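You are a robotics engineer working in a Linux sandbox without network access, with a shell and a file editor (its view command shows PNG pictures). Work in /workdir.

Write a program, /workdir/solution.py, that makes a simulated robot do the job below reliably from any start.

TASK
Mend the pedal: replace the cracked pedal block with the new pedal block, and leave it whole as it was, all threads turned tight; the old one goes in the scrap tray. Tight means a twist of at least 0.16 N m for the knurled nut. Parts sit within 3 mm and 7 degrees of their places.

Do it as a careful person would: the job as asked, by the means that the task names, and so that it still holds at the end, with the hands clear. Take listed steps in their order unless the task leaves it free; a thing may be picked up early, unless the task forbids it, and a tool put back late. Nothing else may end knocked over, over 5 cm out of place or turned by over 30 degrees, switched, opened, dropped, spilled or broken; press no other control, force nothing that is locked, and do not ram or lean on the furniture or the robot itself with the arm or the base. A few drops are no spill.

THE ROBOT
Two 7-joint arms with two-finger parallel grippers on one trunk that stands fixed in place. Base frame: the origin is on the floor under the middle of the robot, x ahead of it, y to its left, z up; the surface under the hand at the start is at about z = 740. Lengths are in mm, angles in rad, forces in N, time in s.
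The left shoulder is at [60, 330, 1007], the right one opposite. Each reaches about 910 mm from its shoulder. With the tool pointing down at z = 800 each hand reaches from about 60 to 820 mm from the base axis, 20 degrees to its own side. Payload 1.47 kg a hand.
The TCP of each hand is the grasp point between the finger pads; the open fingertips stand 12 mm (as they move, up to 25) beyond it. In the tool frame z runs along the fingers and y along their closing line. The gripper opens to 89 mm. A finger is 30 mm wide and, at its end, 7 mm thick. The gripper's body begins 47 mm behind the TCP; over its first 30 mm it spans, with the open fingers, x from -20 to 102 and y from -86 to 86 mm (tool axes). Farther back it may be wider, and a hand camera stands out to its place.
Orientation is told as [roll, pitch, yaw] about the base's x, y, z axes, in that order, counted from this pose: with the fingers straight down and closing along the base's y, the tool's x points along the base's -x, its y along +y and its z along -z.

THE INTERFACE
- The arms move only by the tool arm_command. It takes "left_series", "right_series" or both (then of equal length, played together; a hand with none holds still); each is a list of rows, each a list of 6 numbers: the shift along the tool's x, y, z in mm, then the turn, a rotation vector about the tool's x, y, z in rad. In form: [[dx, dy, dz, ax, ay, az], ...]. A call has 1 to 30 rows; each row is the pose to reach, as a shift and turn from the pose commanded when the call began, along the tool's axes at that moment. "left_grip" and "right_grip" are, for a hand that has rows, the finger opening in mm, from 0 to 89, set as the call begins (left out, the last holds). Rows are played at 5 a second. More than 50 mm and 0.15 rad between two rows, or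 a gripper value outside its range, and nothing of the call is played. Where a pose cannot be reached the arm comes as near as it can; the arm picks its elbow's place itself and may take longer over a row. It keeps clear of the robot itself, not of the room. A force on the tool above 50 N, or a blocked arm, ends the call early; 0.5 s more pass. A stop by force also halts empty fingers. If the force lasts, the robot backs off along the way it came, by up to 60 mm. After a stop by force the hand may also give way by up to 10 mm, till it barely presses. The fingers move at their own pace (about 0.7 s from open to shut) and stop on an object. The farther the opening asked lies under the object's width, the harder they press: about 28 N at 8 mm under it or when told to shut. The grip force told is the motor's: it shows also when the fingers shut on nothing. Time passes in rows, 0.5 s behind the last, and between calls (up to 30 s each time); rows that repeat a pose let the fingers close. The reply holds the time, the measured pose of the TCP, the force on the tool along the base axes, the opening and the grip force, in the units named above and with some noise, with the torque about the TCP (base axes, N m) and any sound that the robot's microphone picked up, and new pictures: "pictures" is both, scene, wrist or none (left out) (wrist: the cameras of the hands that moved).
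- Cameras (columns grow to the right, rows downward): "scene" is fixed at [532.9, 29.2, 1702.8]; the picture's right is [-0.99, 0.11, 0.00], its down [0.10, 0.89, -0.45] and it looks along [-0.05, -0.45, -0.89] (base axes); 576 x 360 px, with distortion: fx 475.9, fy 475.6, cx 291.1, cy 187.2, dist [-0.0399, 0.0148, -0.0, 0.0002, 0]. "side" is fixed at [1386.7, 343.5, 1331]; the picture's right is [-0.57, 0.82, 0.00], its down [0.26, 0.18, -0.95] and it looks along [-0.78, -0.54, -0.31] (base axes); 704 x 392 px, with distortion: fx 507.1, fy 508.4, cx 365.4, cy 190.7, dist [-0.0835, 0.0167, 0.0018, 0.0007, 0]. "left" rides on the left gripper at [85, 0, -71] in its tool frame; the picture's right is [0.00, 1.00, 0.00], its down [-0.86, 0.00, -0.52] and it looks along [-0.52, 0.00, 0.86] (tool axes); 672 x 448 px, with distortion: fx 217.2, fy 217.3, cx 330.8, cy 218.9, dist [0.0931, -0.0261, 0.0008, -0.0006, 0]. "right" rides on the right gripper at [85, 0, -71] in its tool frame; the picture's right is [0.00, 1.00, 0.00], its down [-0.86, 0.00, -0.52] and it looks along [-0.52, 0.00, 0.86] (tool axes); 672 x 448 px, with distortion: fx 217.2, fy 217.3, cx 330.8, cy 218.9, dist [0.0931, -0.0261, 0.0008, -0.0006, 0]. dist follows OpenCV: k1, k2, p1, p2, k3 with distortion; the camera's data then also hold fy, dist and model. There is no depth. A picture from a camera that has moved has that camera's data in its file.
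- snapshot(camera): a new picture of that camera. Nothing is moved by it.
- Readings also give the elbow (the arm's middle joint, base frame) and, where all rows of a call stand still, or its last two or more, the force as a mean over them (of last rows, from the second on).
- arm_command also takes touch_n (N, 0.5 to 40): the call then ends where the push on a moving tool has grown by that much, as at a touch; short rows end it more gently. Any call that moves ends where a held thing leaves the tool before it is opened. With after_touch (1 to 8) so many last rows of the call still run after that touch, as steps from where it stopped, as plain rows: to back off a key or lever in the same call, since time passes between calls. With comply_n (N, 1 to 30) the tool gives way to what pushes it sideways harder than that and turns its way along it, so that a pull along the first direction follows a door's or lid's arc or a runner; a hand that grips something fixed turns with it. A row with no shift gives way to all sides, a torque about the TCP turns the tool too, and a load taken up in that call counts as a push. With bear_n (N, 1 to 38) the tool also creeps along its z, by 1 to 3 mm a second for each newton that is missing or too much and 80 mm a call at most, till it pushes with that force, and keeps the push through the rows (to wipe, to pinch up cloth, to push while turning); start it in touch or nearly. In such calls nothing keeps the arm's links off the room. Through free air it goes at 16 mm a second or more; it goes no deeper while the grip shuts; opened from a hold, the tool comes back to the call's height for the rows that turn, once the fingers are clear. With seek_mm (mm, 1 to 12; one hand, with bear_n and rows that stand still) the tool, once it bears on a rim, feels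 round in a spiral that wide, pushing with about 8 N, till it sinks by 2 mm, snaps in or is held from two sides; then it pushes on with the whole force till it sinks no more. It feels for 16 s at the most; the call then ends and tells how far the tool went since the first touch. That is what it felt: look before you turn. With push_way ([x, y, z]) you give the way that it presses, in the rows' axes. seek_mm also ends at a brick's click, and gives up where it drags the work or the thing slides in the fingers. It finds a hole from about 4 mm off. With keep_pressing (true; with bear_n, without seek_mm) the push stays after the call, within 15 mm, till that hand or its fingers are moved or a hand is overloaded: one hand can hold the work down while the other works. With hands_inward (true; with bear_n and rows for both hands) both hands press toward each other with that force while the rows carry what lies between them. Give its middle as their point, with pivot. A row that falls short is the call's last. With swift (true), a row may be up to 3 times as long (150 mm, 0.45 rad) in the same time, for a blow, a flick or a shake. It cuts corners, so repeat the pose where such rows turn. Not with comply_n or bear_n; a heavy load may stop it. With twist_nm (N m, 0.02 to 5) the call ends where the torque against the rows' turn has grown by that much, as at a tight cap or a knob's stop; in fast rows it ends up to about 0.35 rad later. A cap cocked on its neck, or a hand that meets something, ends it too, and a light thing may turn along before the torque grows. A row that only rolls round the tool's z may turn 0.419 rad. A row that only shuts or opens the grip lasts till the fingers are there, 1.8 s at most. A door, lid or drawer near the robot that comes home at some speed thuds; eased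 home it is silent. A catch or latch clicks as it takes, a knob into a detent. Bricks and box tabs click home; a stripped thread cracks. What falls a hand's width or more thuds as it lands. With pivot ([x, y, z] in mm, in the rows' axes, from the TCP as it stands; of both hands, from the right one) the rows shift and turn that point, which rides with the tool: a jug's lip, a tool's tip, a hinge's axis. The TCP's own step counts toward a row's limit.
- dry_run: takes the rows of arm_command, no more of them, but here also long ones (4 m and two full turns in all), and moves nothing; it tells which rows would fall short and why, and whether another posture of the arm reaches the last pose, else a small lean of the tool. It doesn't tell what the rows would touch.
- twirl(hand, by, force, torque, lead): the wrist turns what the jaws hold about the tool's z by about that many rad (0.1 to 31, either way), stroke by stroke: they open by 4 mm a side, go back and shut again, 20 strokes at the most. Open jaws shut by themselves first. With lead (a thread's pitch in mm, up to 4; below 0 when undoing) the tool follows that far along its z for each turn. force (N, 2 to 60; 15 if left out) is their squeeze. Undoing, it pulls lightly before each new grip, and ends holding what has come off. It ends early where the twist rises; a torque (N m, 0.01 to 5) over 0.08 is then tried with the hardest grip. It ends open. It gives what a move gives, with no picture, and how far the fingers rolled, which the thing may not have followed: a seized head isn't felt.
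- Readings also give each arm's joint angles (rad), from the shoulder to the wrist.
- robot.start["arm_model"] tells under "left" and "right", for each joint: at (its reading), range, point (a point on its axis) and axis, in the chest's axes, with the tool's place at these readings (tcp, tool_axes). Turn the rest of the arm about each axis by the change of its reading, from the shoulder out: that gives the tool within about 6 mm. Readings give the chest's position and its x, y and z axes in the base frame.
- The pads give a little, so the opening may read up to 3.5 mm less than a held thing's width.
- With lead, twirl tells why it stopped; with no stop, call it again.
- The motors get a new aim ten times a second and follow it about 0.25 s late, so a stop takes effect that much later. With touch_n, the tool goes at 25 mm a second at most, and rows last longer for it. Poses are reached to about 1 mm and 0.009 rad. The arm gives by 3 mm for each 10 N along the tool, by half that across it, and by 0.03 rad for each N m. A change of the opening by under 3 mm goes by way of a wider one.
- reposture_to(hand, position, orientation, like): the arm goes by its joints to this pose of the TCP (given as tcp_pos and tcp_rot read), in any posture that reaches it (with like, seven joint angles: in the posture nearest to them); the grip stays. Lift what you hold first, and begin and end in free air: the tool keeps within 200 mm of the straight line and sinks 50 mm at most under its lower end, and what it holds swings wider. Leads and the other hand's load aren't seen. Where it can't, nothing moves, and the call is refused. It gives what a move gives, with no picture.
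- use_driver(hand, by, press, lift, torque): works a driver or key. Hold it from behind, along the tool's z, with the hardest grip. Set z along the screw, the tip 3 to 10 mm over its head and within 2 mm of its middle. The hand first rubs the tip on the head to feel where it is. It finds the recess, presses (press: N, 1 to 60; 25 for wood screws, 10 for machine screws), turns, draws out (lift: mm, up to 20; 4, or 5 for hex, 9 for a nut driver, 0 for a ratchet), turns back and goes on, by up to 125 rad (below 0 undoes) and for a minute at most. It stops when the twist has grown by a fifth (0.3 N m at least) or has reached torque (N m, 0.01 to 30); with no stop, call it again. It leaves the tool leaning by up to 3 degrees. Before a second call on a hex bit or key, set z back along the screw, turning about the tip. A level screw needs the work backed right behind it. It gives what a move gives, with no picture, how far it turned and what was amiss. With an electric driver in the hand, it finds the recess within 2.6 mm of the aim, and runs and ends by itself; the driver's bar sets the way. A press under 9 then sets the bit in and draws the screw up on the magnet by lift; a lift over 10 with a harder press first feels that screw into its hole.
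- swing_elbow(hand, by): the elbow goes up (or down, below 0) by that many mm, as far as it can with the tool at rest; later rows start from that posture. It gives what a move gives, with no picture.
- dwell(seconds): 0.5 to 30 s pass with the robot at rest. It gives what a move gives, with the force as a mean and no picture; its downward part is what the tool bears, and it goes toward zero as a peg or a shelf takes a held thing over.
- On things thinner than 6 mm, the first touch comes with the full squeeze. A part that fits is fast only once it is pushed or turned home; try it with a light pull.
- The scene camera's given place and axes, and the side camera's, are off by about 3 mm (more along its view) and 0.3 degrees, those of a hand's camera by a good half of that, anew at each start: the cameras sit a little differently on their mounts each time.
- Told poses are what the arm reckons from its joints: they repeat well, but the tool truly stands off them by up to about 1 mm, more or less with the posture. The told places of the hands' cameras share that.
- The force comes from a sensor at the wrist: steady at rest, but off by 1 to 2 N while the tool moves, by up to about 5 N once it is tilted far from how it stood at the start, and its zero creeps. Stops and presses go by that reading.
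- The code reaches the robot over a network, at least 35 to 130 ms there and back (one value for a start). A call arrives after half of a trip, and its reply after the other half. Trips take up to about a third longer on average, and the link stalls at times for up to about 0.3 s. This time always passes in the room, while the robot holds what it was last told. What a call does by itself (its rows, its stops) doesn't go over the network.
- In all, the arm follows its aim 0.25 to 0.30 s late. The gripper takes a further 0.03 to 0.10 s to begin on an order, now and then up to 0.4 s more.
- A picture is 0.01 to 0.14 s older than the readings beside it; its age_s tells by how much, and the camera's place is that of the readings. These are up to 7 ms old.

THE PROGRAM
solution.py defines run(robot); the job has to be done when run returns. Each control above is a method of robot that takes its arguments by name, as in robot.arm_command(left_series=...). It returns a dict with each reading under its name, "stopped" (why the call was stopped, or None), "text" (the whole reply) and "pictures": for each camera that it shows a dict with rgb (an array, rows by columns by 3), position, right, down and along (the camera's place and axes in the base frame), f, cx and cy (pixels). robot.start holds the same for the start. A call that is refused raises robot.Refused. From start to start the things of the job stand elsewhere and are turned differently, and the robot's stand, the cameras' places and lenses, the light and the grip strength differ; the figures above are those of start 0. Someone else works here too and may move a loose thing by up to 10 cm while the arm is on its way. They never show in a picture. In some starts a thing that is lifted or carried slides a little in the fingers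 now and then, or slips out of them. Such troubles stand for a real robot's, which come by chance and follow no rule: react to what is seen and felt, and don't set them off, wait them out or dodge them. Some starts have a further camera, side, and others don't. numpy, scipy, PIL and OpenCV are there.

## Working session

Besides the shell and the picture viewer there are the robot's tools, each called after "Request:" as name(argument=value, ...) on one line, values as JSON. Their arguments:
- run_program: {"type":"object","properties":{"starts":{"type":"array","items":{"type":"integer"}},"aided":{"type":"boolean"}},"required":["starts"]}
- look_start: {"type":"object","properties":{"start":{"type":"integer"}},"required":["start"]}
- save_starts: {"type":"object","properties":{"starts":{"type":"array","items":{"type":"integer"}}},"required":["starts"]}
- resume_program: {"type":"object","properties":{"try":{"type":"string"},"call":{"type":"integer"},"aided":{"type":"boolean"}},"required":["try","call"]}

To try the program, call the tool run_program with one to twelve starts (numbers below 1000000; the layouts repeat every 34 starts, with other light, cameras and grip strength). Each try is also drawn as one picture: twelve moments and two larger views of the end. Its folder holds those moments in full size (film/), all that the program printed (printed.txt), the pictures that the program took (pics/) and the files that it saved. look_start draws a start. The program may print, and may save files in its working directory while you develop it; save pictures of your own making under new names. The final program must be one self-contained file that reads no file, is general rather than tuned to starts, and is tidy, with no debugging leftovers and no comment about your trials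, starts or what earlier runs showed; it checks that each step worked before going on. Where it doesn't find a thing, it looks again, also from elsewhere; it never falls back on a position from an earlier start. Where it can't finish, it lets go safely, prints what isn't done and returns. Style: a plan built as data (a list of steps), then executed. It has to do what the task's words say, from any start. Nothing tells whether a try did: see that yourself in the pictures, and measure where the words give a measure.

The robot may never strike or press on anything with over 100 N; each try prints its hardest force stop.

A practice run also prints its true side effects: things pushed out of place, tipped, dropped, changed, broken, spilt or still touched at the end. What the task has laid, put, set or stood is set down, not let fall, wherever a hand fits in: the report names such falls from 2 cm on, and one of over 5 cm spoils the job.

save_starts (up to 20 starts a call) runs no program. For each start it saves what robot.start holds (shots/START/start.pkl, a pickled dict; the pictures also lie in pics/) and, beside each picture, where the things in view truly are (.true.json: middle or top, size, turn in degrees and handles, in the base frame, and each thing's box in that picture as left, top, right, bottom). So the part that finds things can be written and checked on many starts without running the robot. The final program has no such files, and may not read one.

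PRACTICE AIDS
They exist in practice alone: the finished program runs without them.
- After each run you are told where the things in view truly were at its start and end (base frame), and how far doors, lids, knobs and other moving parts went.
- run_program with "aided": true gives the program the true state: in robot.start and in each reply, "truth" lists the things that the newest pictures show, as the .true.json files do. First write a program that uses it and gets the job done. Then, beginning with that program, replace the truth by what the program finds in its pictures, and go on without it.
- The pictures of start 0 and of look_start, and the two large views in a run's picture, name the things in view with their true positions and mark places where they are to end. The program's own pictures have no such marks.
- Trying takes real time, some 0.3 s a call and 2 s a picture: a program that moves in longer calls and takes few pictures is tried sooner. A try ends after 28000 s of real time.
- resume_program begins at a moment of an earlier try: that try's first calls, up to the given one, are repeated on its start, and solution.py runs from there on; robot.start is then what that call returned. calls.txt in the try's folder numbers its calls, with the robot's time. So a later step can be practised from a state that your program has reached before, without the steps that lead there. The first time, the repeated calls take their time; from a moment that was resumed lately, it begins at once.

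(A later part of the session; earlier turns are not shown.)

```bash
cd /workdir && cat src/p2_arm.py && cat src/dbg.py && cat dev/lib.py dev/show.py
```

```text
# ---------------------------------------------------------------- the arm

FINGER_TIP = 25.0
FINGERS_DOWN = np.diag([-1.0, 1.0, -1.0])
WRIST_RANGE = 2.65
STILL = np.zeros(6)


class Setback(Exception):
    """A step didn't work out; it may be tried again."""


def pointing_down(yaw, lean=0.0):
    """The tool's axes with the fingers down, leaned about their closing line."""
    return turned(UP, yaw) @ turned([0, 1, 0], lean) @ FINGERS_DOWN


def yaw_of(rotation):
    return np.arctan2(-rotation[0, 1], rotation[1, 1])


def hand_points(opening):
    """Points on the outside of the hand, in the tool's axes."""
    gap = opening / 2
    finger = [(-15, 15, gap, gap + 8, 0, FINGER_TIP), (-15, 15, gap, gap + 13, -16, 0),
              (-12, 12, gap, gap + 20, -35, -16), (-8, 8, gap, gap + 32, -47, -33), (-8, 8, gap, gap + 43, -92, -45)]
    body = [(-23, 23, -54, 54, -70, -47), (-36, 36, -55, 55, -150, -70), (-59, -36, -21, 21, -121, -79),
            (36, 107, -15, 15, -125, -61), (-50, 50, -50, 50, -290, -150)]
    mirrored = [(x0, x1, -y1, -y0, z0, z1) for x0, x1, y0, y1, z0, z1 in finger]
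    points = []
    for box in np.reshape(finger + mirrored + body, (-1, 3, 2)):
        ticks = [np.linspace(low, high, int((high - low) / 14) + 2) for low, high in box]
        cells = np.stack(np.meshgrid(*ticks), -1).reshape(-1, 3)
        points.append(cells[((cells == box[:, 0]) | (cells == box[:, 1])).any(1)])
    return np.vstack(points)


class Arm:
    """One arm, moved by poses in the base frame."""

    def __init__(self, robot, side):
        self.robot, self.side, self.reading = robot, side, robot.start
        self.sense = 1 if side == "left" else -1
        shoulder = robot.start["arm_model"][side]["point"][0]
        self.shoulder = np.add(robot.start["chest position"], np.dot(shoulder, robot.start["chest axes"]))
        self.mount_error = np.zeros(6)
        self.take_aim(1.0)

    @property
    def position(self):
        return np.array(self.reading[self.side + "_tcp_pos"], float)

    @property
    def rotation(self):
        return Rotation.from_euler("xyz", self.reading[self.side + "_tcp_rot"]).as_matrix() @ FINGERS_DOWN

    @property
    def width(self):
        return self.reading[self.side + "_gripper_width"]

    @property
    def twist(self):
        """The last joint's angle, counted anticlockwise from above."""
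        return self.sense * self.reading[self.side + "_joint angles"][6]

    @property
    def stopped(self):
        return self.reading.get("stopped")

    def look(self):
        return View(self.robot.snapshot(camera=self.side)["pictures"][self.side], True, self.mount_error)

    def bearing(self, point):
        return np.arctan2(point[1] - self.shoulder[1], point[0] - self.shoulder[0])

    def easy_yaw(self, point):
        """The yaw that has the wrist near the middle of its range over a point."""
        return self.bearing(point) + np.pi

    def slack(self, position, rotation):
        """How far a pose lies inside the reach: the wrist's bend sits 247 behind the TCP and 76 beside the tool."""
        to_wrist = position - 247 * rotation[:, 2] - self.shoulder
        along = to_wrist @ rotation[:, 2]
        return 649 - np.hypot(along, np.linalg.norm(to_wrist - along * rotation[:, 2]) - 76)

    def within_reach(self, position, rotation):
        """The pose, tipped outward about the fingers' ends by as little as the reach asks for."""
        pivot = position + 20 * rotation[:, 2]
        axis = np.cross(heading(self.bearing(position)), UP)
        for tip in np.arange(0.0, 0.7, 0.004):
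            tipped = turned(axis, tip) @ rotation
            if self.slack(pivot - 20 * tipped[:, 2], tipped) >= 5:
                return pivot - 20 * tipped[:, 2], tipped
        raise Setback("a place is out of reach")

    def take_aim(self, share):
        """Moves the reckoning of the commanded pose toward the measured one; rows count from the commanded pose."""
        if share < 1:
            self.aim = self.aim + share * (self.position - self.aim)
            self.aim_rotation = turned(turn_between(self.aim_rotation, self.rotation), share) @ self.aim_rotation
        else:
            self.aim, self.aim_rotation = self.position, self.rotation
        self.doubt = max(share / (1 + share), 0.15)

    def command(self, rows, grip=None, **options):
        """Plays rows; tells whether they ran to their end."""
        options[self.side + "_series"] = np.asarray(rows, float).tolist()
        if grip is not None:
            options[self.side + "_grip"] = float(grip)
        self.reading = self.robot.arm_command(**options)
        self.aim = self.aim + self.aim_rotation @ rows[-1][:3]
        self.aim_rotation = self.aim_rotation @ turned(rows[-1][3:], 1)
        if self.stopped or "bear_n" in options or not self.is_at(self.aim, self.aim_rotation):
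            self.take_aim(1.0)
        elif np.linalg.norm(self.reading[self.side + "_force"]) < 1.5:
            self.take_aim(self.doubt)
        return not self.stopped

    def is_at(self, position, rotation):
        return np.linalg.norm(position - self.position) < 4 and np.linalg.norm(turn_between(rotation, self.rotation)) < 0.04

    def grip(self, opening):
        self.command([STILL], opening)

    def move(self, position, rotation, step=40.0, swing=None, hold=0, grip=None, **options):
        """Goes straight to a pose; swing is the way round the vertical, where the shorter one won't do."""
        start, start_rotation = self.aim, self.aim_rotation
        position, rotation = self.within_reach(position, rotation)
        if swing is None:
            swing = wrap(yaw_of(rotation) - yaw_of(start_rotation))
        rest = turn_between(start_rotation, turned(UP, -swing) @ rotation)
        count = int(max(np.linalg.norm(position - start) / step, (abs(swing) + np.linalg.norm(rest)) / 0.13)) + 1
        shares = np.r_[np.arange(1, count + 1) / count, np.ones(hold)]
        for first in range(0, len(shares), 24):
            rows = [self.row_to(start + share * (position - start),
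                                turned(UP, share * swing) @ turned(rest, share) @ start_rotation)
                    for share in shares[first:first + 24]]
            if not self.command(rows, grip, **options):
                return False
        return True

    def row_to(self, position, rotation):
        return np.r_[(position - self.aim) @ self.aim_rotation, turn_between(self.aim_rotation, rotation) @ self.aim_rotation]

    def roll(self, angle, step=0.41, lead=0.0, before=(), **options):
        """Rolls anticlockwise from above, rising by lead for each turn, after the rows given in before."""
        rows = list(before)
        start = rows[-1] if rows else np.zeros(6)
        count = int(abs(angle) / step) + 1
        rows += [start - np.array([0, 0, lead / (2 * np.pi), 0, 0, 1]) * angle * (k + 1) / count for k in range(count)]
        return self.command(rows, **options)

    def sweep(self, position, rotation, grip=None):
        """Goes to a pose through free air, the way round that keeps the wrist inside its range."""
        sideways = wrap(self.bearing(position) - self.bearing(self.position))
        swing = min(wrap(yaw_of(rotation) - yaw_of(self.rotation)) + np.array([-2, 0, 2]) * np.pi,
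                    key=lambda angle: abs(self.twist + angle - sideways))
        early = np.clip(self.twist + swing, -WRIST_RANGE, WRIST_RANGE) - self.twist
        if abs(early) > 0.5 and self.rotation[2, 2] < -0.97:
            yaw = yaw_of(self.rotation)
            if not self.roll(early, grip=grip):
                return False
            swing -= early + wrap(yaw_of(self.rotation) - yaw - early)
        return self.move(position, rotation, swing=swing, grip=grip)

    def twirl(self, angle, torque):
        self.reading = self.robot.twirl(hand=self.side, by=angle, force=30, torque=torque, lead=1.0)
        self.take_aim(1.0)


# ======== development only ========
import pickle, sys, traceback
class _Rec:
    def __init__(s, robot):
        s.r=robot; s.start=robot.start; s.Refused=robot.Refused; s.f=open('trace.txt','w'); s.pics=[]; s.job=None; s.n=0; s.t=0; s.last=robot.start
    def who(s):
        fr=sys._getframe(3); o=[]
        while fr and fr.f_code.co_name not in ('attempt','run'):
            o.append(fr.f_code.co_name); fr=fr.f_back
        return '.'.join(x for x in o[::-1] if x not in ('command','move','go'))
    def note(s,x): s.f.write(x+'\n'); s.f.flush()
    def __getattr__(s,name):
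        def call(**kw):
            s.n+=1; who=s.who()
            try: r=getattr(s.r,name)(**kw)
            except s.Refused as e:
                s.note(f'{s.n} REFUSED {who} {name} {kw} {e}'); raise
            h=kw.get('hand') or ('left' if 'left_series' in kw else 'right' if 'right_series' in kw else s.job.arm.side)
            if name=='snapshot':
                a=s.job.arm; T=[t for t in r.get('truth') or [] if 'centre' in t and any(k in t['name'] for k in ('block','knurled nut','end plate','tray'))]
                pic=r['pictures'][kw['camera']]
                s.pics.append(dict(n=s.n,tag=who,pic={k:v for k,v in pic.items() if k!='rgb'},jpg=cv2.imencode('.png',pic['rgb'])[1],p=a.position,R=a.rotation,w=a.width,truth=T,mount=a.mount_error,
                    centre=s.job.centre,angle=s.job.angle,parts={k:(p.place,p.foot,p.axes) for k,p in s.job.parts.items()}))
                ld=s.job.load; x=''
                if ld and T:
                    c=a.position+a.rotation@(ld.foot+ld.axes[:,2]*{18:9,15:7.5,72:36}[ld.kind.height])
                    t=min(T,key=lambda t:np.linalg.norm(t['centre']-c))
                    x=f" held {t['name']} off(tool)={np.round((t['centre']-c)@a.rotation,1)} tilt={t['tilt']}"
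                s.note(f"{s.n} PIC{len(s.pics)-1} {who}{x}")
            elif name!='dry_run':
                s.t=r['t']; rows=kw.get(h+'_series')
                o={k:v for k,v in kw.items() if 'series' not in k and k!='hand'}
                s.note(f"{s.n} t={r['t']} {who} {o} rows={len(rows) if rows else 0} p={r[h+'_tcp_pos']} r={r[h+'_tcp_rot']} F={r[h+'_force']} w={r[h+'_gripper_width']} gf={r[h+'_finger_force']} q7={r[h+'_joint angles'][6]}"
                       +(f" STOP {r['stopped']}" if r['stopped'] else '')+(' SHORT '+r['text'][:200] if 'reach' in r['text'] else '')+''.join(f' {k}={r[k]}' for k in ('fingers rolled','sound','sounds') if k in r)
                       +(' TEXT '+r['text'][:400] if 'seek_mm' in kw else ''))
            return r
        return call
CHECK_TIGHT=True
def check_tight(rec):
    j=rec.job; a=j.arm
    for name in ('first nut','second nut'):
        nut=j.parts[name]
        if nut.place!='pedal' or nut.turned_in<20 or j.parts['new block'].place!='pedal': return
        def yaw():
            a.look(); T=[t for t in rec.pics[-1]['truth'] if 'nut' in t['name'] and apart(t['centre'],j.seat(name))<5]
            return T and T[0]['yaw']
        j.reach_round_nut(nut,0.3); y0=yaw(); a.grip(0); a.grip(0); t0=a.reading[a.side+'_wrist_torque'][2]; w=a.twist
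        a.roll(-0.45,0.016,twist_nm=0.165); st=a.stopped; t1=a.reading[a.side+'_wrist_torque'][2]; w-=a.twist
        a.grip(32); print('TIGHT',name,y0,yaw(),'rolled %.2f'%w,t0,t1,bool(st))
    j.rise()
_run=run
def run(robot):
    rec=_Rec(robot); init=Job.__init__
    def hook(self,r): init(self,r); rec.job=self
    Job.__init__=hook
    global print
    import builtins
    def print(*a):
        builtins.print(f'[{rec.n} t={rec.t}]',*a); rec.note('PRINT '+' '.join(map(str,a)))
    try:
        _run(rec)
        if CHECK_TIGHT: check_tight(rec)
    except Exception: builtins.print(traceback.format_exc()[-1200:]); rec.note(traceback.format_exc())
    finally: pickle.dump(rec.pics,open('log.pkl','wb'))
import pickle,cv2,numpy as np,sys
sys.path.insert(0,'/workdir')
import importlib.util
src=''.join(open(f'/workdir/src/{f}').read() for f in ('p0_head.py','p1_vision.py','p2_arm.py','p3_job.py'))
import types
S=types.ModuleType('S'); sys.modules['S']=S; exec(compile(src,'S','exec'),S.__dict__)
def log(run): return pickle.load(open(f'/workdir/runs/{run}/log.pkl','rb'))
def view(e):
    pic=dict(e['pic'],rgb=cv2.imdecode(e['jpg'],1))
    return S.View(pic,True,e['mount'])
import pickle,sys,cv2,numpy as np
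# usage: show.py run idx[,idx] [crop x0 y0 x1 y1] [scale]
L=pickle.load(open(f'runs/{sys.argv[1]}/log.pkl','rb'))
ims=[]
for i in map(int,sys.argv[2].split(',')):
    im=cv2.imdecode(L[i]['jpg'],1)[...,::-1]
    if len(sys.argv)>3:
        x0,y0,x1,y1=map(int,sys.argv[3:7]); sc=float(sys.argv[7])
        im=cv2.resize(im[y0:y1,x0:x1],None,fx=sc,fy=sc,interpolation=cv2.INTER_CUBIC)
    im=np.ascontiguousarray(im); cv2.putText(im,f"{i} {L[i]['tag'][-30:]}",(3,14),0,0.45,(0,255,0),1)
    ims.append(im)
n=max(1,min(len(ims),1400//ims[0].shape[1]))
while len(ims)%n: ims.append(ims[0]*0)
cv2.imwrite('/tmp/v.png',np.vstack([np.hstack(ims[k:k+n]) for k in range(0,len(ims),n)]))
```

```bash
cd /workdir && sed -n 1,380p src/p3_job.py
```

```text
# ---------------------------------------------------------------- the parts

@dataclass(frozen=True)
class Kind:
    """The shape of a part, whose own axes have their origin in the middle of its underside."""
    pieces: tuple
    half: tuple
    height: float
    width: float
    depth: float
    turns: int
    holes: tuple
    hole_radius: float
    see: object
    sure: float


def cylinder(radius, bottom, top):
    return np.vstack([circle(height * UP, radius, 12) for height in (bottom, top)])


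def cuboid(half_length, half_width, top):
    return np.array(list(product((-half_length, half_length), (-half_width, half_width), (0.0, top))))


NUT = Kind((cylinder(7.5, 0, 6), cylinder(11.2, 6, 18)), (11, 11), 18, 22.0, 10, 12,
           ((0, 0, 18),), 3.0, see_nuts, 0.4)
PLATE = Kind((cuboid(49, 14, 3), cylinder(8.6, 3, 15)), (49, 14), 15, 17.2, 10, 2,
             ((-ROD_OFFSET, 0, 3), (ROD_OFFSET, 0, 3)), 3.8, see_plates, 0.52)
BLOCK = Kind((cuboid(12, 12, 72),), (12, 12), 72, 24.0, 30, 4,
             ((0, 0, 72),), 3.4, see_blocks, 0.7)


@dataclass(eq=False)
class Part:
    """A part, its place (pedal, table, hand, tray or lost) and its pose; in the hand, the pose is in tool axes."""
    name: str
    kind: Kind
    place: str = "lost"
    foot: np.ndarray = None
    axes: np.ndarray = None
    turned_in: float = 0.0

    def put(self, place, foot, axes):
        self.place, self.foot, self.axes = place, np.array(foot, float), axes

    @property
    def top(self):
        return self.foot + self.kind.height * self.axes[:, 2]

    @property
    def points(self):
        return self.foot + np.vstack(self.kind.pieces) @ self.axes.T

    @property
    def turn(self):
        return np.arctan2(self.axes[1, 0], self.axes[0, 0])


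def prism_gap(points, centre, turn, half, top):
    """How far points lie outside a box that stands on the table."""
    local = np.abs((points - centre) @ turned(UP, turn))
    outside = np.column_stack([local[:, :2] - half, points[:, 2] - top])
    return np.linalg.norm(np.maximum(outside, 0), axis=1) + np.minimum(outside.max(1), 0)


# ---------------------------------------------------------------- the job

class Job:
    """What is known of the bench, and the skills that the plan's steps are made of."""

    def __init__(self, robot):
        self.robot = robot
        self.arms = [Arm(robot, side) for side in ("left", "right")]
        self.centre = self.angle = self.table = self.tray = None
        self.views = []
        self.parts = {name: Part(name, kind) for name, kind in (
            ("first nut", NUT), ("second nut", NUT), ("end plate", PLATE), ("cracked block", BLOCK), ("new block", BLOCK))}

    # ---- what stands where

    @property
    def load(self):
        return next((part for part in self.parts.values() if part.place == "hand"), None)

    def level(self, point, height):
        """The point at a height over the table."""
        return at_height(point, self.centre[2] + height)

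    def seat(self, name):
        """Where a part's underside belongs on the pedal."""
        side, height = {"first nut": (1, NUT_SEAT), "second nut": (-1, NUT_SEAT), "end plate": (0, PLATE_SEAT),
                        "cracked block": (-1, BLOCK_SEAT), "new block": (-1, BLOCK_SEAT)}[name]
        return self.level(self.centre + side * ROD_OFFSET * heading(self.angle), height)

    def obstacles(self, but=None):
        """Boxes round all that stands on the table: middle, turn, half sizes and the height of the top."""
        floor = self.centre[2]
        capped = self.parts["end plate"].place == "pedal"
        boxes = [(self.centre, self.angle, (66, 46), floor + 12), (self.centre, self.angle, (50, 34), floor + 52),
                 (self.centre, self.angle, (50, 15), floor + (NUT_TOP if capped else STUD_TOP))]
        if self.tray:
            middle, turn = self.tray
            for across, (reach, run) in enumerate((TRAY_HALF, TRAY_HALF[::-1])):
                normal = turn + across * np.pi / 2
                boxes += [(middle + side * reach * heading(normal), normal, (7, run + 7), floor + TRAY_RIM)
                          for side in (-1, 1)]
        return boxes + [(part.foot, part.turn, part.kind.half, part.top[2]) for part in self.parts.values()
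                        if part.place in ("table", "tray") and part is not but]

    def room(self, points):
        """The radius of free table round the places under these points."""
        gaps = [prism_gap(points, centre, turn, half, np.inf) for centre, turn, half, _ in self.obstacles()]
        return np.minimum.reduce([self.table.bare(points), *gaps])

    def clearance(self, points, but=None):
        if points[:, 2].min() < self.centre[2] + 1:
            return 0.0
        gaps = [prism_gap(points, *box).min() for box in self.obstacles(but)]
        return min(*gaps, self.table.leaflet_gap(points).min())

    def look(self):
        """Takes a picture and notes the places of the loose things that it shows; returns those parts."""
        view = self.arm.look()
        self.note_tray(view)
        return view, self.note_parts(view)

    def note_tray(self, view):
        middle, turn, share = see_tray(view, self.centre, 330)
        moved = self.tray is None or apart(middle, self.tray[0]) > 25
        if share > 0.8 or (moved and share > 0.4):
            self.tray = middle, turn

    def note_parts(self, view):
        seen = []
        for kind in (NUT, PLATE, BLOCK):
            parts = [part for part in self.parts.values() if part.kind is kind and part.place in ("table", "lost")
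                     and part.name != "cracked block"]
            if not parts:
                continue
            height = kind.holes[0][2]
            found = kind.see(view, self.level(view.origin, height), 300)
            pairs = sorted((apart(point, part.foot), k, n) for k, (point, _, _) in enumerate(found)
                           for n, part in enumerate(parts))
            taken = set()
            for distance, k, n in pairs:
                part, (point, turn, score) = parts[n], found[k]
                expected = part.place == "table" and distance < 5
                if k in taken or part in seen or score < kind.sure * (0.55 if expected else 1):
                    continue
                if part.place == "lost" or distance < 130:
                    turn = part.turn + wrap(turn - part.turn, 2 * np.pi / kind.turns) * (kind is not NUT)
                    part.put("table", self.level(point, 0), turned(UP, turn))
                    taken.add(k)
                    seen.append(part)
        return seen

    # ---- moving about

    def go(self, position, rotation, **options):
        if not self.arm.move(position, rotation, **options):
            self.check_load()
            raise Setback(f"the arm was stopped: {self.arm.stopped}")

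    def travel_height(self):
        load = self.load
        hang = max(FINGER_TIP, -(self.arm.rotation @ load.foot)[2]) if load else FINGER_TIP
        return self.centre[2] + NUT_TOP + 18 + hang

    def rise(self):
        arm, height = self.arm, self.travel_height()
        if arm.position[2] < height - 8:
            self.go(at_height(arm.aim, height), arm.aim_rotation, step=20)

    def travel(self, point, rotation, grip=None, height=0.0):
        """Rises, and goes to hover over a point."""
        arm = self.arm
        self.rise()
        goal = at_height(point, max(self.travel_height(), self.centre[2] + height))
        swept = hand_points(arm.width)
        while goal[2] < self.centre[2] + 260 and min(
                self.table.leaflet_gap(at_height(place, goal[2]) + swept @ pointing_down(yaw).T).min()
                for place in (goal, arm.position) for yaw in np.arange(8) * np.pi / 4) < 10:
            goal[2] += 20
        if goal[2] > arm.position[2] + 15 and apart(goal, arm.position) > 5:
            self.go(at_height(arm.aim, goal[2]), arm.aim_rotation)
        if not arm.sweep(goal, rotation, grip):
            self.check_load()
            raise Setback(f"the arm was stopped: {arm.stopped}")
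        self.check_load()

    def lower(self, position, rotation, guarded=25.0):
        """Goes down to a pose, the last stretch feeling its way."""
        self.go(at_height(position, min(self.arm.aim[2], position[2] + guarded)), rotation, step=11)
        if guarded:
            self.go(position, rotation, step=5, touch_n=6)

    def feel_down(self, position, rotation, step=1.5, force=3.0):
        """Goes on down toward a pose; tells whether something was met."""
        met = not self.arm.move(position, rotation, step=step, touch_n=force)
        self.check_load()
        return met

    def handiest(self, point, yaw, turns, toward=0.0):
        """Of the yaws that are alike to a part, the one that brings the wrist nearest to an angle."""
        return min(yaw + np.arange(turns) * 2 * np.pi / turns,
                   key=lambda choice: abs(wrap(choice - self.arm.easy_yaw(point)) - toward))

    def hover_to_see(self, point, height=220.0):
        yaw = self.arm.easy_yaw(point)
        self.travel(point + 40 * heading(yaw), pointing_down(yaw), height=height)
        return self.look()

    # ---- holding things

    def has_hold(self, kind):
        return -3.0 < self.arm.width - kind.width < 2.0

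    def check_load(self):
        part, arm = self.load, self.arm
        if part and not self.has_hold(part.kind):
            seat = self.seat(part.name)
            if apart(arm.position, seat) < 6:
                part.put("pedal", seat, turned(UP, self.angle))
            else:
                part.put("lost", self.level(arm.position, 0), turned(UP, 0))
            raise Setback(f"the {part.name} has left the fingers")

    def take_hold(self, part):
        """Notes how the part sits between the fingers, which have centred it."""
        arm = self.arm
        if not self.has_hold(part.kind):
            arm.grip(part.kind.width + 14)
            part.put("lost", self.level(part.foot, 0), turned(UP, 0))
            raise Setback(f"the fingers missed the {part.name}")
        if part.place == "table":
            view = arm.look()
            found = [find_bore(view, part.foot + part.axes @ hole, part.kind.hole_radius, 5) for hole in part.kind.holes]
            if min(contrast for _, contrast in found) > 0.25:
                holes_seen = np.array([point for point, _ in found])
                part.foot = at_height(holes_seen.mean(0), part.foot[2])
                if len(found) == 2:
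                    part.axes = turned(UP, np.arctan2(*(holes_seen[1] - holes_seen[0])[1::-1]))
        if part.kind is BLOCK:
            yaw = yaw_of(arm.rotation)
            part.axes = turned(UP, yaw + np.round((part.turn - yaw) / (np.pi / 2)) * np.pi / 2)
        part.put("hand", (part.foot - arm.position) @ arm.rotation * [1, 0, 1], arm.rotation.T @ part.axes)

    def pose_for(self, part, foot, yaw):
        """The tool's pose, at a yaw, that has the held part upright with its underside at foot."""
        upright = part.axes.T
        rotation = turned(UP, yaw - yaw_of(upright)) @ upright
        return foot - rotation @ part.foot, rotation

    def yaw_to_fit(self, part):
        """The tool's yaw that has the held part in line with the pedal."""
        return self.handiest(self.seat(part.name), self.angle + yaw_of(part.axes.T) * (part.kind is PLATE), 2)

    def let_go(self, part, place, opening=None):
        arm = self.arm
        foot, axes = arm.position + arm.rotation @ part.foot, arm.rotation @ part.axes
        part.put(place, self.level(foot, 0) if place == "table" else foot, turned(UP, np.arctan2(axes[1, 0], axes[0, 0])))
        arm.grip(opening or part.kind.width + 13)
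        self.go(arm.aim + (part.kind.depth + 8) * UP, arm.aim_rotation, step=10)

    def grip_pose(self, part, yaw, lean=0.0, depth=None):
        rotation = pointing_down(yaw, lean)
        depth = (depth or part.kind.depth) - 10 * abs(np.sin(lean))
        return part.top - depth * UP - FINGER_TIP * rotation[:, 2], rotation

    def best_grip(self, part):
        """The grip in reach that best keeps clear of the other things; leaned or shallow only where needed."""
        kind, choices = part.kind, []
        hand = hand_points(kind.width + 14)
        depths = (kind.depth, 20, 12) if kind is BLOCK else (kind.depth,)
        for yaw in part.turn + np.pi / 2 * (kind is PLATE) + np.arange(kind.turns) * 2 * np.pi / kind.turns:
            twist = wrap(yaw - self.arm.easy_yaw(part.foot))
            for lean, depth in product((0, -0.15, 0.15, -0.3, 0.3, -0.45, 0.45), depths):
                position, rotation = self.grip_pose(part, yaw, lean, depth)
                if abs(twist) < 2.5 and self.arm.slack(position, rotation) > 6:
                    gap = self.clearance(position + hand @ rotation.T, part)
                    awkward = 45 + 60 * abs(lean) + kind.depth - depth if lean or depth < kind.depth else 0
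                    if gap > 3:
                        choices.append((400 / min(gap, 40) + 5 * twist ** 2 + awkward, yaw, lean, depth))
        if not choices:
            raise Setback(f"the hand has no way to the {part.name}")
        return min(choices)[1:]

    def search(self, part):
        """Looks for a part where it was last, then from places all round."""
        middle = part.foot.copy()
        out = heading(self.arm.bearing(middle))
        side = np.cross(UP, out)
        for point in (middle, middle - 90 * out + 90 * side, middle - 90 * out - 90 * side, self.centre):
            if part in self.hover_to_see(point)[1]:
                return
            part.place = "lost"
        raise Setback(f"the {part.name} is nowhere to be seen")

    def pick_up(self, part):
        """Takes a part from the table; tells whether it is held straight and deep."""
        opening = part.kind.width + 14
        if part.place == "lost":
            self.search(part)
        for _ in range(4):
            yaw, lean, depth = self.best_grip(part)
            planned = part.foot.copy()
            position, rotation = self.grip_pose(part, yaw, lean, depth)
            self.travel(position, rotation, opening)
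            for hover in (None, depth + 25):
                if hover:
                    self.lower(position + hover * UP, rotation, 0)
                turn = part.turn
                if part not in self.look()[1]:
                    self.search(part)
                    break
                if apart(part.foot, planned) > 8 or abs(part.turn - turn) > 0.2:
                    break
                yaw += part.turn - turn
                position, rotation = self.grip_pose(part, yaw, lean, depth)
            else:
                self.lower(position, rotation, depth + 25)
                self.arm.grip(0)
                self.take_hold(part)
                self.go(position + 20 * UP, rotation, step=7)
                return not lean and depth == part.kind.depth
        raise Setback(f"the {part.name} doesn't keep its place")

    def free_spot(self, part):
        """A bare place near the pedal, and the tool's yaw, to put the held part down and take it again."""
        arm, choices = self.arm, []
        spots = grid(self.centre, 240, 12).reshape(-1, 3)
        spots = spots[np.linalg.norm(spots - self.centre, axis=1) < 240 - part.kind.half[0]]
        room = self.room(spots)
        reach = np.array([arm.slack(at_height(spot, self.travel_height()), pointing_down(0)) for spot in spots])
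        costs = (0.15 * np.linalg.norm(spots - self.centre, axis=1) + 2 * np.maximum(part.kind.half[0] + 40 - room, 0)
                 + np.maximum(20 - reach, 0))
        hand = hand_points(part.kind.width + 14)
        for k in sorted(np.flatnonzero(room > part.kind.half[1] + 14), key=costs.take):
            for twist in np.arange(-1.5, 1.6, 0.5):
                yaw = arm.easy_yaw(spots[k]) + twist
                position, rotation = self.pose_for(part, spots[k], yaw)
                margin = self.room(position + part.points @ rotation.T).min()
                if margin > 10 and arm.slack(position, rotation) > 6:
                    poses = [(position, rotation), (at_height(spots[k], position[2]), pointing_down(yaw))]
                    gap = min(self.clearance(place + hand @ axes.T) for place, axes in poses)
                    if gap > 8:
                        choices.append((costs[k] + 600 / min(gap, 40) + 300 / min(margin, 30) + 3 * twist ** 2, k, yaw))
            if len(choices) > 120:
                break
        if not choices:
            raise Setback(f"there is no room for the {part.name}")
        _, k, yaw = min(choices)
        return spots[k], yaw

    def set_down(self, part, foot, yaw, place):
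        position, rotation = self.pose_for(part, foot, yaw)
        self.lower(position + 16 * UP, rotation, 0)
        if not self.feel_down(position - 8 * UP, rotation, 2.5):
            self.table.rule_out(foot)
            raise Setback(f"nothing is felt under the {part.name}")
        self.let_go(part, place)

    def set_aside(self, part):
        spot, yaw = self.free_spot(part)
        self.travel(*self.pose_for(part, spot, yaw))
        self.look()
        self.set_down(part, spot, yaw, "table")

    def fetch(self, part):
        """Ends with the part straight in the hand, after taking a new grip at a free place if need be."""
        for _ in range(3):
            if part.place == "hand":
                self.set_aside(part)
            if self.pick_up(part):
                return
        raise Setback(f"the {part.name} can't be gripped straight")
```

```bash
cd /workdir && sed -n 381,740p src/p3_job.py
```

```text
    def put_by(self, part):
        """Ends with the part standing on the table."""
        if part.place == "hand":
            self.set_aside(part)

    def bring_over_seat(self, part, yaw, height):
        """Holds the part at a height over its seat."""
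        foot = self.level(self.seat(part.name), height)
        self.travel(*self.pose_for(part, foot, yaw))
        self.arm.look()
        self.lower(*self.pose_for(part, foot, yaw), 0)

    def touch_cap(self):
        """The height of the end plate's cap, as the fingertips feel it."""
        rotation = pointing_down(self.handiest(self.centre, self.angle, 2))
        cap = self.level(self.centre, CAP_TOP + FINGER_TIP)
        self.travel(cap, rotation, 10)
        self.lower(cap + 14 * UP, rotation, 0)
        self.feel_down(cap + 5 * UP, rotation, 4.0) or self.feel_down(cap - 8 * UP, rotation, 1.0)
        felt = self.arm.position[2] - FINGER_TIP if self.arm.stopped else -np.inf
        self.rise()
        return felt

    # ---- steps: finding things

    def use(self, arm):
        """Works with this arm from here on, with the other one out of its way."""
        for other in self.arms:
            if other is not arm:
                other.move(at_height(other.shoulder + [220, 0, 0], TABLE + 420), other.rotation)
                arm.reading = other.reading
        self.arm = arm

    def find_pedal(self):
        views = [View(picture, name in ("left", "right")) for name, picture in self.robot.start["pictures"].items()]
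        for lookout in ((450, 400), (450, -400), (550, 50), None):
            for centre, _, _ in pedal_candidates(views, np.array([450, 0, 0]), 750, 2.5):
                arm = min(self.arms, key=lambda choice: apart(choice.shoulder, centre))
                if 250 < apart(arm.shoulder, centre) < 760:
                    view = self.look_from_above(arm, centre)
                    bores = see_pedal(view, at_height(centre, TABLE + NUT_TOP), 110)
                    if bores is not None:
                        self.centre = at_height(bores.mean(0), TABLE)
                        self.angle = np.arctan2(*(bores[1] - bores[0])[1::-1])
                        self.views = [view]
                        self.table = TableMap(self.views, self.centre)
                        return
            if lookout:
                arm = min(self.arms, key=lambda choice: apart(choice.shoulder, lookout))
                views = [self.look_from_above(arm, lookout, 380),
                         View(self.robot.snapshot(camera="scene")["pictures"]["scene"])]
        raise Setback("the pedal is nowhere to be seen")

    def look_from_above(self, arm, point, height=300):
        self.use(arm)
        if not arm.sweep(at_height(point, TABLE + height), pointing_down(arm.easy_yaw(point))):
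            raise Setback(f"the arm was stopped: {arm.stopped}")
        return arm.look()

    def measure_pedal(self):
        """Sees the pedal from several sides, which also shows how the camera sits, and feels its height."""
        arm, sightings, shades = self.arm, [], []
        yaws = sorted((wrap(self.angle + k * np.pi / 2 - arm.easy_yaw(self.centre)) for k in range(4)), key=abs)[:3]
        for twist in sorted(yaws):
            self.travel(self.centre, pointing_down(arm.easy_yaw(self.centre) + twist), 60, NUT_TOP + 52)
            view = arm.look()
            self.views.append(view)
            bores = see_pedal(view, self.level(self.centre, NUT_TOP), 60)
            if bores is not None:
                sightings.append((view, bores[np.argsort(bores @ heading(self.angle))]))
        if len(sightings) < 2:
            raise Setback("the nuts don't show from two sides")
        floor = self.touch_cap() - CAP_TOP
        if abs(floor - self.centre[2]) > 6:
            raise Setback("the pedal's cap isn't felt where it should be")
        middle, self.angle, arm.mount_error, misfit = fit_pedal(sightings, self.centre, self.angle, floor + NUT_TOP)
        self.centre = at_height(middle, floor)
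        if misfit > 2.5:
            raise Setback("the views of the pedal disagree")
        for view in self.views:
            view.correct(arm.mount_error)

    def find_cracked_block(self):
        """Turns the pedal's direction so that it points away from the darker block."""
        along = heading(self.angle)
        across = np.cross(UP, along)
        view = max(self.views[1:], key=lambda choice: abs((choice.origin - self.centre) @ across))
        face = self.level(self.centre + 12 * np.sign((view.origin - self.centre) @ across) * across, 85)
        patch = grid(face, 7, 1, np.column_stack([along, 3 * UP]))
        ahead, behind = (np.median(view.sample(patch + side * ROD_OFFSET * along)[..., LIGHT]) for side in (1, -1))
        if abs(ahead - behind) < 0.15:
            raise Setback("neither block looks cracked")
        self.angle += np.pi * (ahead < behind)
        for name in ("first nut", "second nut", "end plate", "cracked block"):
            self.parts[name].put("pedal", self.seat(name), turned(UP, self.angle))
            self.parts[name].turned_in = THREAD

    def survey_table(self):
        """Maps the bare table, and finds the new block and the tray."""
        self.table = TableMap(self.views, self.centre)
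        block = self.parts["new block"]
        block.put("lost", self.centre, np.eye(3))
        for view in self.views[::-1]:
            self.note_tray(view)
            self.note_parts(view)
        if block.place == "lost":
            self.search(block)
        self.search_tray(anew=False)

    def search_tray(self, anew=True):
        if anew:
            self.tray = None
        for angle in np.arange(4) * np.pi / 2:
            if self.tray:
                return
            self.hover_to_see(self.centre + 120 * heading(self.angle + np.pi + angle), 280)
        if not self.tray:
            raise Setback("the scrap tray is nowhere to be seen")

    # ---- steps: the nuts

    def over_nut(self, nut, tips):
        """The tool's position over a nut's stud with the fingertips at a height."""
        return self.level(self.seat(nut.name), tips + FINGER_TIP)

    def reach_round_nut(self, nut, offset):
        """Brings the open fingers down round a seated nut, across the pedal but for offset, clear of the cap."""
        rotation = pointing_down(self.handiest(self.seat(nut.name), self.angle, 2) + offset)
        position = self.over_nut(nut, NUT_TOP - 11.5)
        self.travel(position, rotation, 31)
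        self.lower(position, rotation, 20)

    def stroke(self, nut, sense, grip, rewind=True, **options):
        """Rolls the open fingers back, just above the cap, then turns the nut through the wrist's range."""
        arm = self.arm
        if rewind:
            position, _ = arm.within_reach(self.over_nut(nut, CAP_TOP + 2 - 0.4 * sense), pointing_down(0))
            centred = arm.row_to(position, arm.aim_rotation)
            if not arm.roll(-sense * WRIST_RANGE - arm.twist, before=[STILL, centred], grip=30):
                raise Setback(f"the fingers caught: {arm.stopped}")
        twist = arm.twist
        arm.roll(sense * WRIST_RANGE - twist, 0.41 if rewind else 0.3, 1.0, [STILL], grip=grip, **options)
        if arm.width < NUT.width - 3:
            nut.put("lost", self.level(arm.position, 0), np.eye(3))
            raise Setback(f"the {nut.name} isn't between the fingers")
        nut.turned_in -= arm.twist - twist
        return abs(arm.twist - twist)

    def comes_away(self, lift):
        """Pulls lightly at the held nut; tells whether it follows."""
        arm = self.arm
        return arm.move(arm.aim + lift * UP, arm.aim_rotation, step=1.5, touch_n=3.5) and self.has_hold(NUT)

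    def unscrew(self, nut):
        """Ends with the nut in the hand, above its stud."""
        arm = self.arm
        self.reach_round_nut(nut, -0.6)
        arm.grip(0)
        arm.roll(1.2, step=0.2)
        while nut.turned_in > -THREAD:
            self.stroke(nut, 1, 12)
            hold = arm.position
            if nut.turned_in < 8 and self.comes_away(9):
                nut.turned_in = 0.0
                return nut.put("hand", [0, 0, hold[2] - self.centre[2] - STUD_TOP + 1.5], FINGERS_DOWN)
        raise Setback(f"the {nut.name} doesn't come off")

    def take_off_nut(self, name):
        nut = self.parts[name]
        if nut.place == "pedal":
            self.unscrew(nut)
        self.put_by(nut)

    def start_thread(self, nut):
        """Sets the held nut on its stud and turns it till a light pull doesn't lift it."""
        arm, seat = self.arm, self.seat(nut.name)
        yaw = arm.easy_yaw(seat) + 2.0
        self.bring_over_seat(nut, yaw, STUD_TOP + 10)
        if not self.feel_down(*self.pose_for(nut, self.level(seat, NUT_SEAT + 1), yaw), 1.2):
            raise Setback(f"the {nut.name} doesn't meet its stud")
        arm.move(arm.aim - UP, arm.aim_rotation, hold=1)
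        self.stroke(nut, -1, None, rewind=False, twist_nm=0.12)
        if self.comes_away(5):
            nut.turned_in = 0.0
            raise Setback(f"the {nut.name}'s thread hasn't caught")
        self.check_load()
        nut.put("pedal", seat, np.eye(3))

    def put_on_nut(self, name):
        nut, arm = self.parts[name], self.arm
        if nut.place == "pedal" and nut.turned_in < 3:
            self.unscrew(nut)
        if nut.place == "pedal":
            self.reach_round_nut(nut, 0.0)
        else:
            self.fetch(nut)
            self.start_thread(nut)
        for _ in range(16):
            if self.stroke(nut, -1, 18, twist_nm=0.07) < 1.3 and arm.stopped:
                break
        arm.grip(31)
        if not 0.6 * THREAD < nut.turned_in < 2 * THREAD:
            nut.turned_in = 0.0
            raise Setback(f"the {name} doesn't come down on the plate")

    def tighten(self, name):
        nut = self.parts[name]
        for torque in (0.22, 0.22, 0.22, 0.2, 0.19, 0.19):
            self.reach_round_nut(nut, 0.65)
            self.arm.twirl(1.3, torque)
            tight = "rose to the torque" in str(self.arm.stopped)
            self.arm.grip(32)
            if tight:
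                return
        raise Setback(f"the {name} doesn't get tight")

    # ---- steps: the plate and the blocks

    def lift_off(self, part):
        """Draws a part up off the pedal's rods."""
        arm, opening = self.arm, part.kind.width + 11
        position, rotation = self.grip_pose(part, self.handiest(part.foot, self.angle + np.pi / 2 * (part.kind is PLATE), 2))
        self.travel(position, rotation, opening)
        self.lower(position, rotation, part.kind.depth + 14)
        arm.grip(0)
        self.take_hold(part)
        rise = self.centre[2] + STUD_TOP + 6 - (position + rotation @ part.foot)[2]
        if not arm.move(position + rise * UP, rotation, step=4, touch_n=10) or not self.has_hold(part.kind):
            self.feel_down(position, rotation, 4.0, 6.0)
            part.put("pedal", self.seat(part.name), turned(UP, self.angle))
            arm.grip(opening)
            raise Setback(f"the {part.name} doesn't come off the rods")

    def take_off_plate(self, name):
        plate = self.parts[name]
        if plate.place == "pedal":
            self.lift_off(plate)
        self.put_by(plate)

    def scrap(self, name):
        block, arm = self.parts[name], self.arm
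        if block.place == "pedal":
            self.lift_off(block)
        if block.place != "hand":
            raise Setback("lost the cracked block")
        hand = hand_points(38)
        for _ in range(4):
            middle = self.level(self.tray[0], TRAY_FLOOR)

            def cost(twist):
                position, rotation = self.pose_for(block, middle, arm.easy_yaw(middle) + twist)
                return 600 / np.clip(self.clearance(position + hand @ rotation.T), 0.1, 40) + 3 * twist ** 2

            yaw = arm.easy_yaw(middle) + min(np.arange(-2.0, 2.1, 0.25), key=cost)
            position, rotation = self.pose_for(block, middle, yaw)
            self.travel(position, rotation)
            self.look()
            if apart(self.tray[0], middle) < 12:
                self.lower(position + 45 * UP, rotation, 0)
                self.look()
            if apart(self.tray[0], middle) < 12:
                return self.set_down(block, middle, yaw, "tray")
        raise Setback("the scrap tray doesn't keep its place")

    def slide_on(self, part):
        """Threads the held part onto the rods and lowers it to its seat, feeling round wherever it catches."""
        arm, seat = self.arm, self.seat(part.name)
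        yaw = self.yaw_to_fit(part)
        _, rotation = self.pose_for(part, seat, yaw)

        def to_go():
            return (arm.position + arm.rotation @ part.foot)[2] - seat[2]

        self.bring_over_seat(part, yaw, STUD_TOP + 10)
        entered = self.centre[2] + STUD_TOP - 7 - seat[2]
        for goal, step, force in ((entered, 1.5, 3.0), (10, 3.5, 5.0), (10, 3.5, 7.0), (-7, 1.5, 5.0), (-7, 1.5, 5.0)):
            if to_go() > goal + 2 and self.feel_down(arm.aim + (goal - to_go()) * UP, rotation, step, force):
                if to_go() < 4:
                    self.let_go(part, "pedal", part.kind.width + 11)
                    return part.put("pedal", seat, turned(UP, self.angle))
                arm.command([STILL] * 2, bear_n=6, seek_mm=5)
                self.check_load()
        raise Setback(f"the {part.name} doesn't go down on the rods")

    def put_on(self, name):
        part = self.parts[name]
        if part.place == "pedal":
            self.lift_off(part)
        else:
            self.fetch(part)
        self.slide_on(part)
        if part.kind is PLATE and abs(self.touch_cap() - self.centre[2] - CAP_TOP) > 2.5:
            raise Setback("the end plate doesn't lie on the blocks")

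    def check_and_withdraw(self):
        self.travel(self.centre, pointing_down(self.handiest(self.centre, self.angle + np.pi / 2, 2)), 60, 210)
        view, _ = self.look()
        bores = see_pedal(view, self.level(self.centre, NUT_TOP), 60)
        if bores is None or apart(bores.mean(0), self.centre) > 2:
            raise Setback("the nuts don't sit as they did")

    def leave_safely(self):
        """Puts down what the hand holds, and lifts the hand clear."""
        if self.load:
            self.set_aside(self.load)
        elif self.table:
            self.arm.grip(max(self.arm.width, 31))
        if self.table:
            self.rise()


# ---------------------------------------------------------------- the plan

PLAN = [
    ("find the pedal", Job.find_pedal),
    ("measure the pedal", Job.measure_pedal),
    ("tell which block is cracked", Job.find_cracked_block),
    ("find the new block, the tray and room on the table", Job.survey_table),
    ("take off the first nut", Job.take_off_nut, "first nut"),
    ("take off the second nut", Job.take_off_nut, "second nut"),
    ("take off the end plate", Job.take_off_plate, "end plate"),
    ("put the cracked block in the scrap tray", Job.scrap, "cracked block"),
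    ("put on the new block", Job.put_on, "new block"),
    ("put on the end plate", Job.put_on, "end plate"),
    ("screw on the second nut", Job.put_on_nut, "second nut"),
    ("screw on the first nut", Job.put_on_nut, "first nut"),
    ("tighten the first nut", Job.tighten, "first nut"),
    ("tighten the second nut", Job.tighten, "second nut"),
    ("check the pedal and lift the hand clear", Job.check_and_withdraw),
]
ATTEMPTS = 4


def attempt(job, what, skill, *arguments):
    """Runs a step until it has worked; tells whether it has."""
    for _ in range(ATTEMPTS):
        try:
            skill(job, *arguments)
            return True
        except (Setback, job.robot.Refused) as trouble:
            print(f"{what}: {trouble}")
    return False


def run(robot):
    job = Job(robot)
    for number, step in enumerate(PLAN):
        if not attempt(job, *step):
            attempt(job, "let go safely", Job.leave_safely)
            print("Not done:", "; ".join(what for what, *_ in PLAN[number:]))
            return
    print("The pedal is mended, and the cracked block is in the scrap tray.")
```

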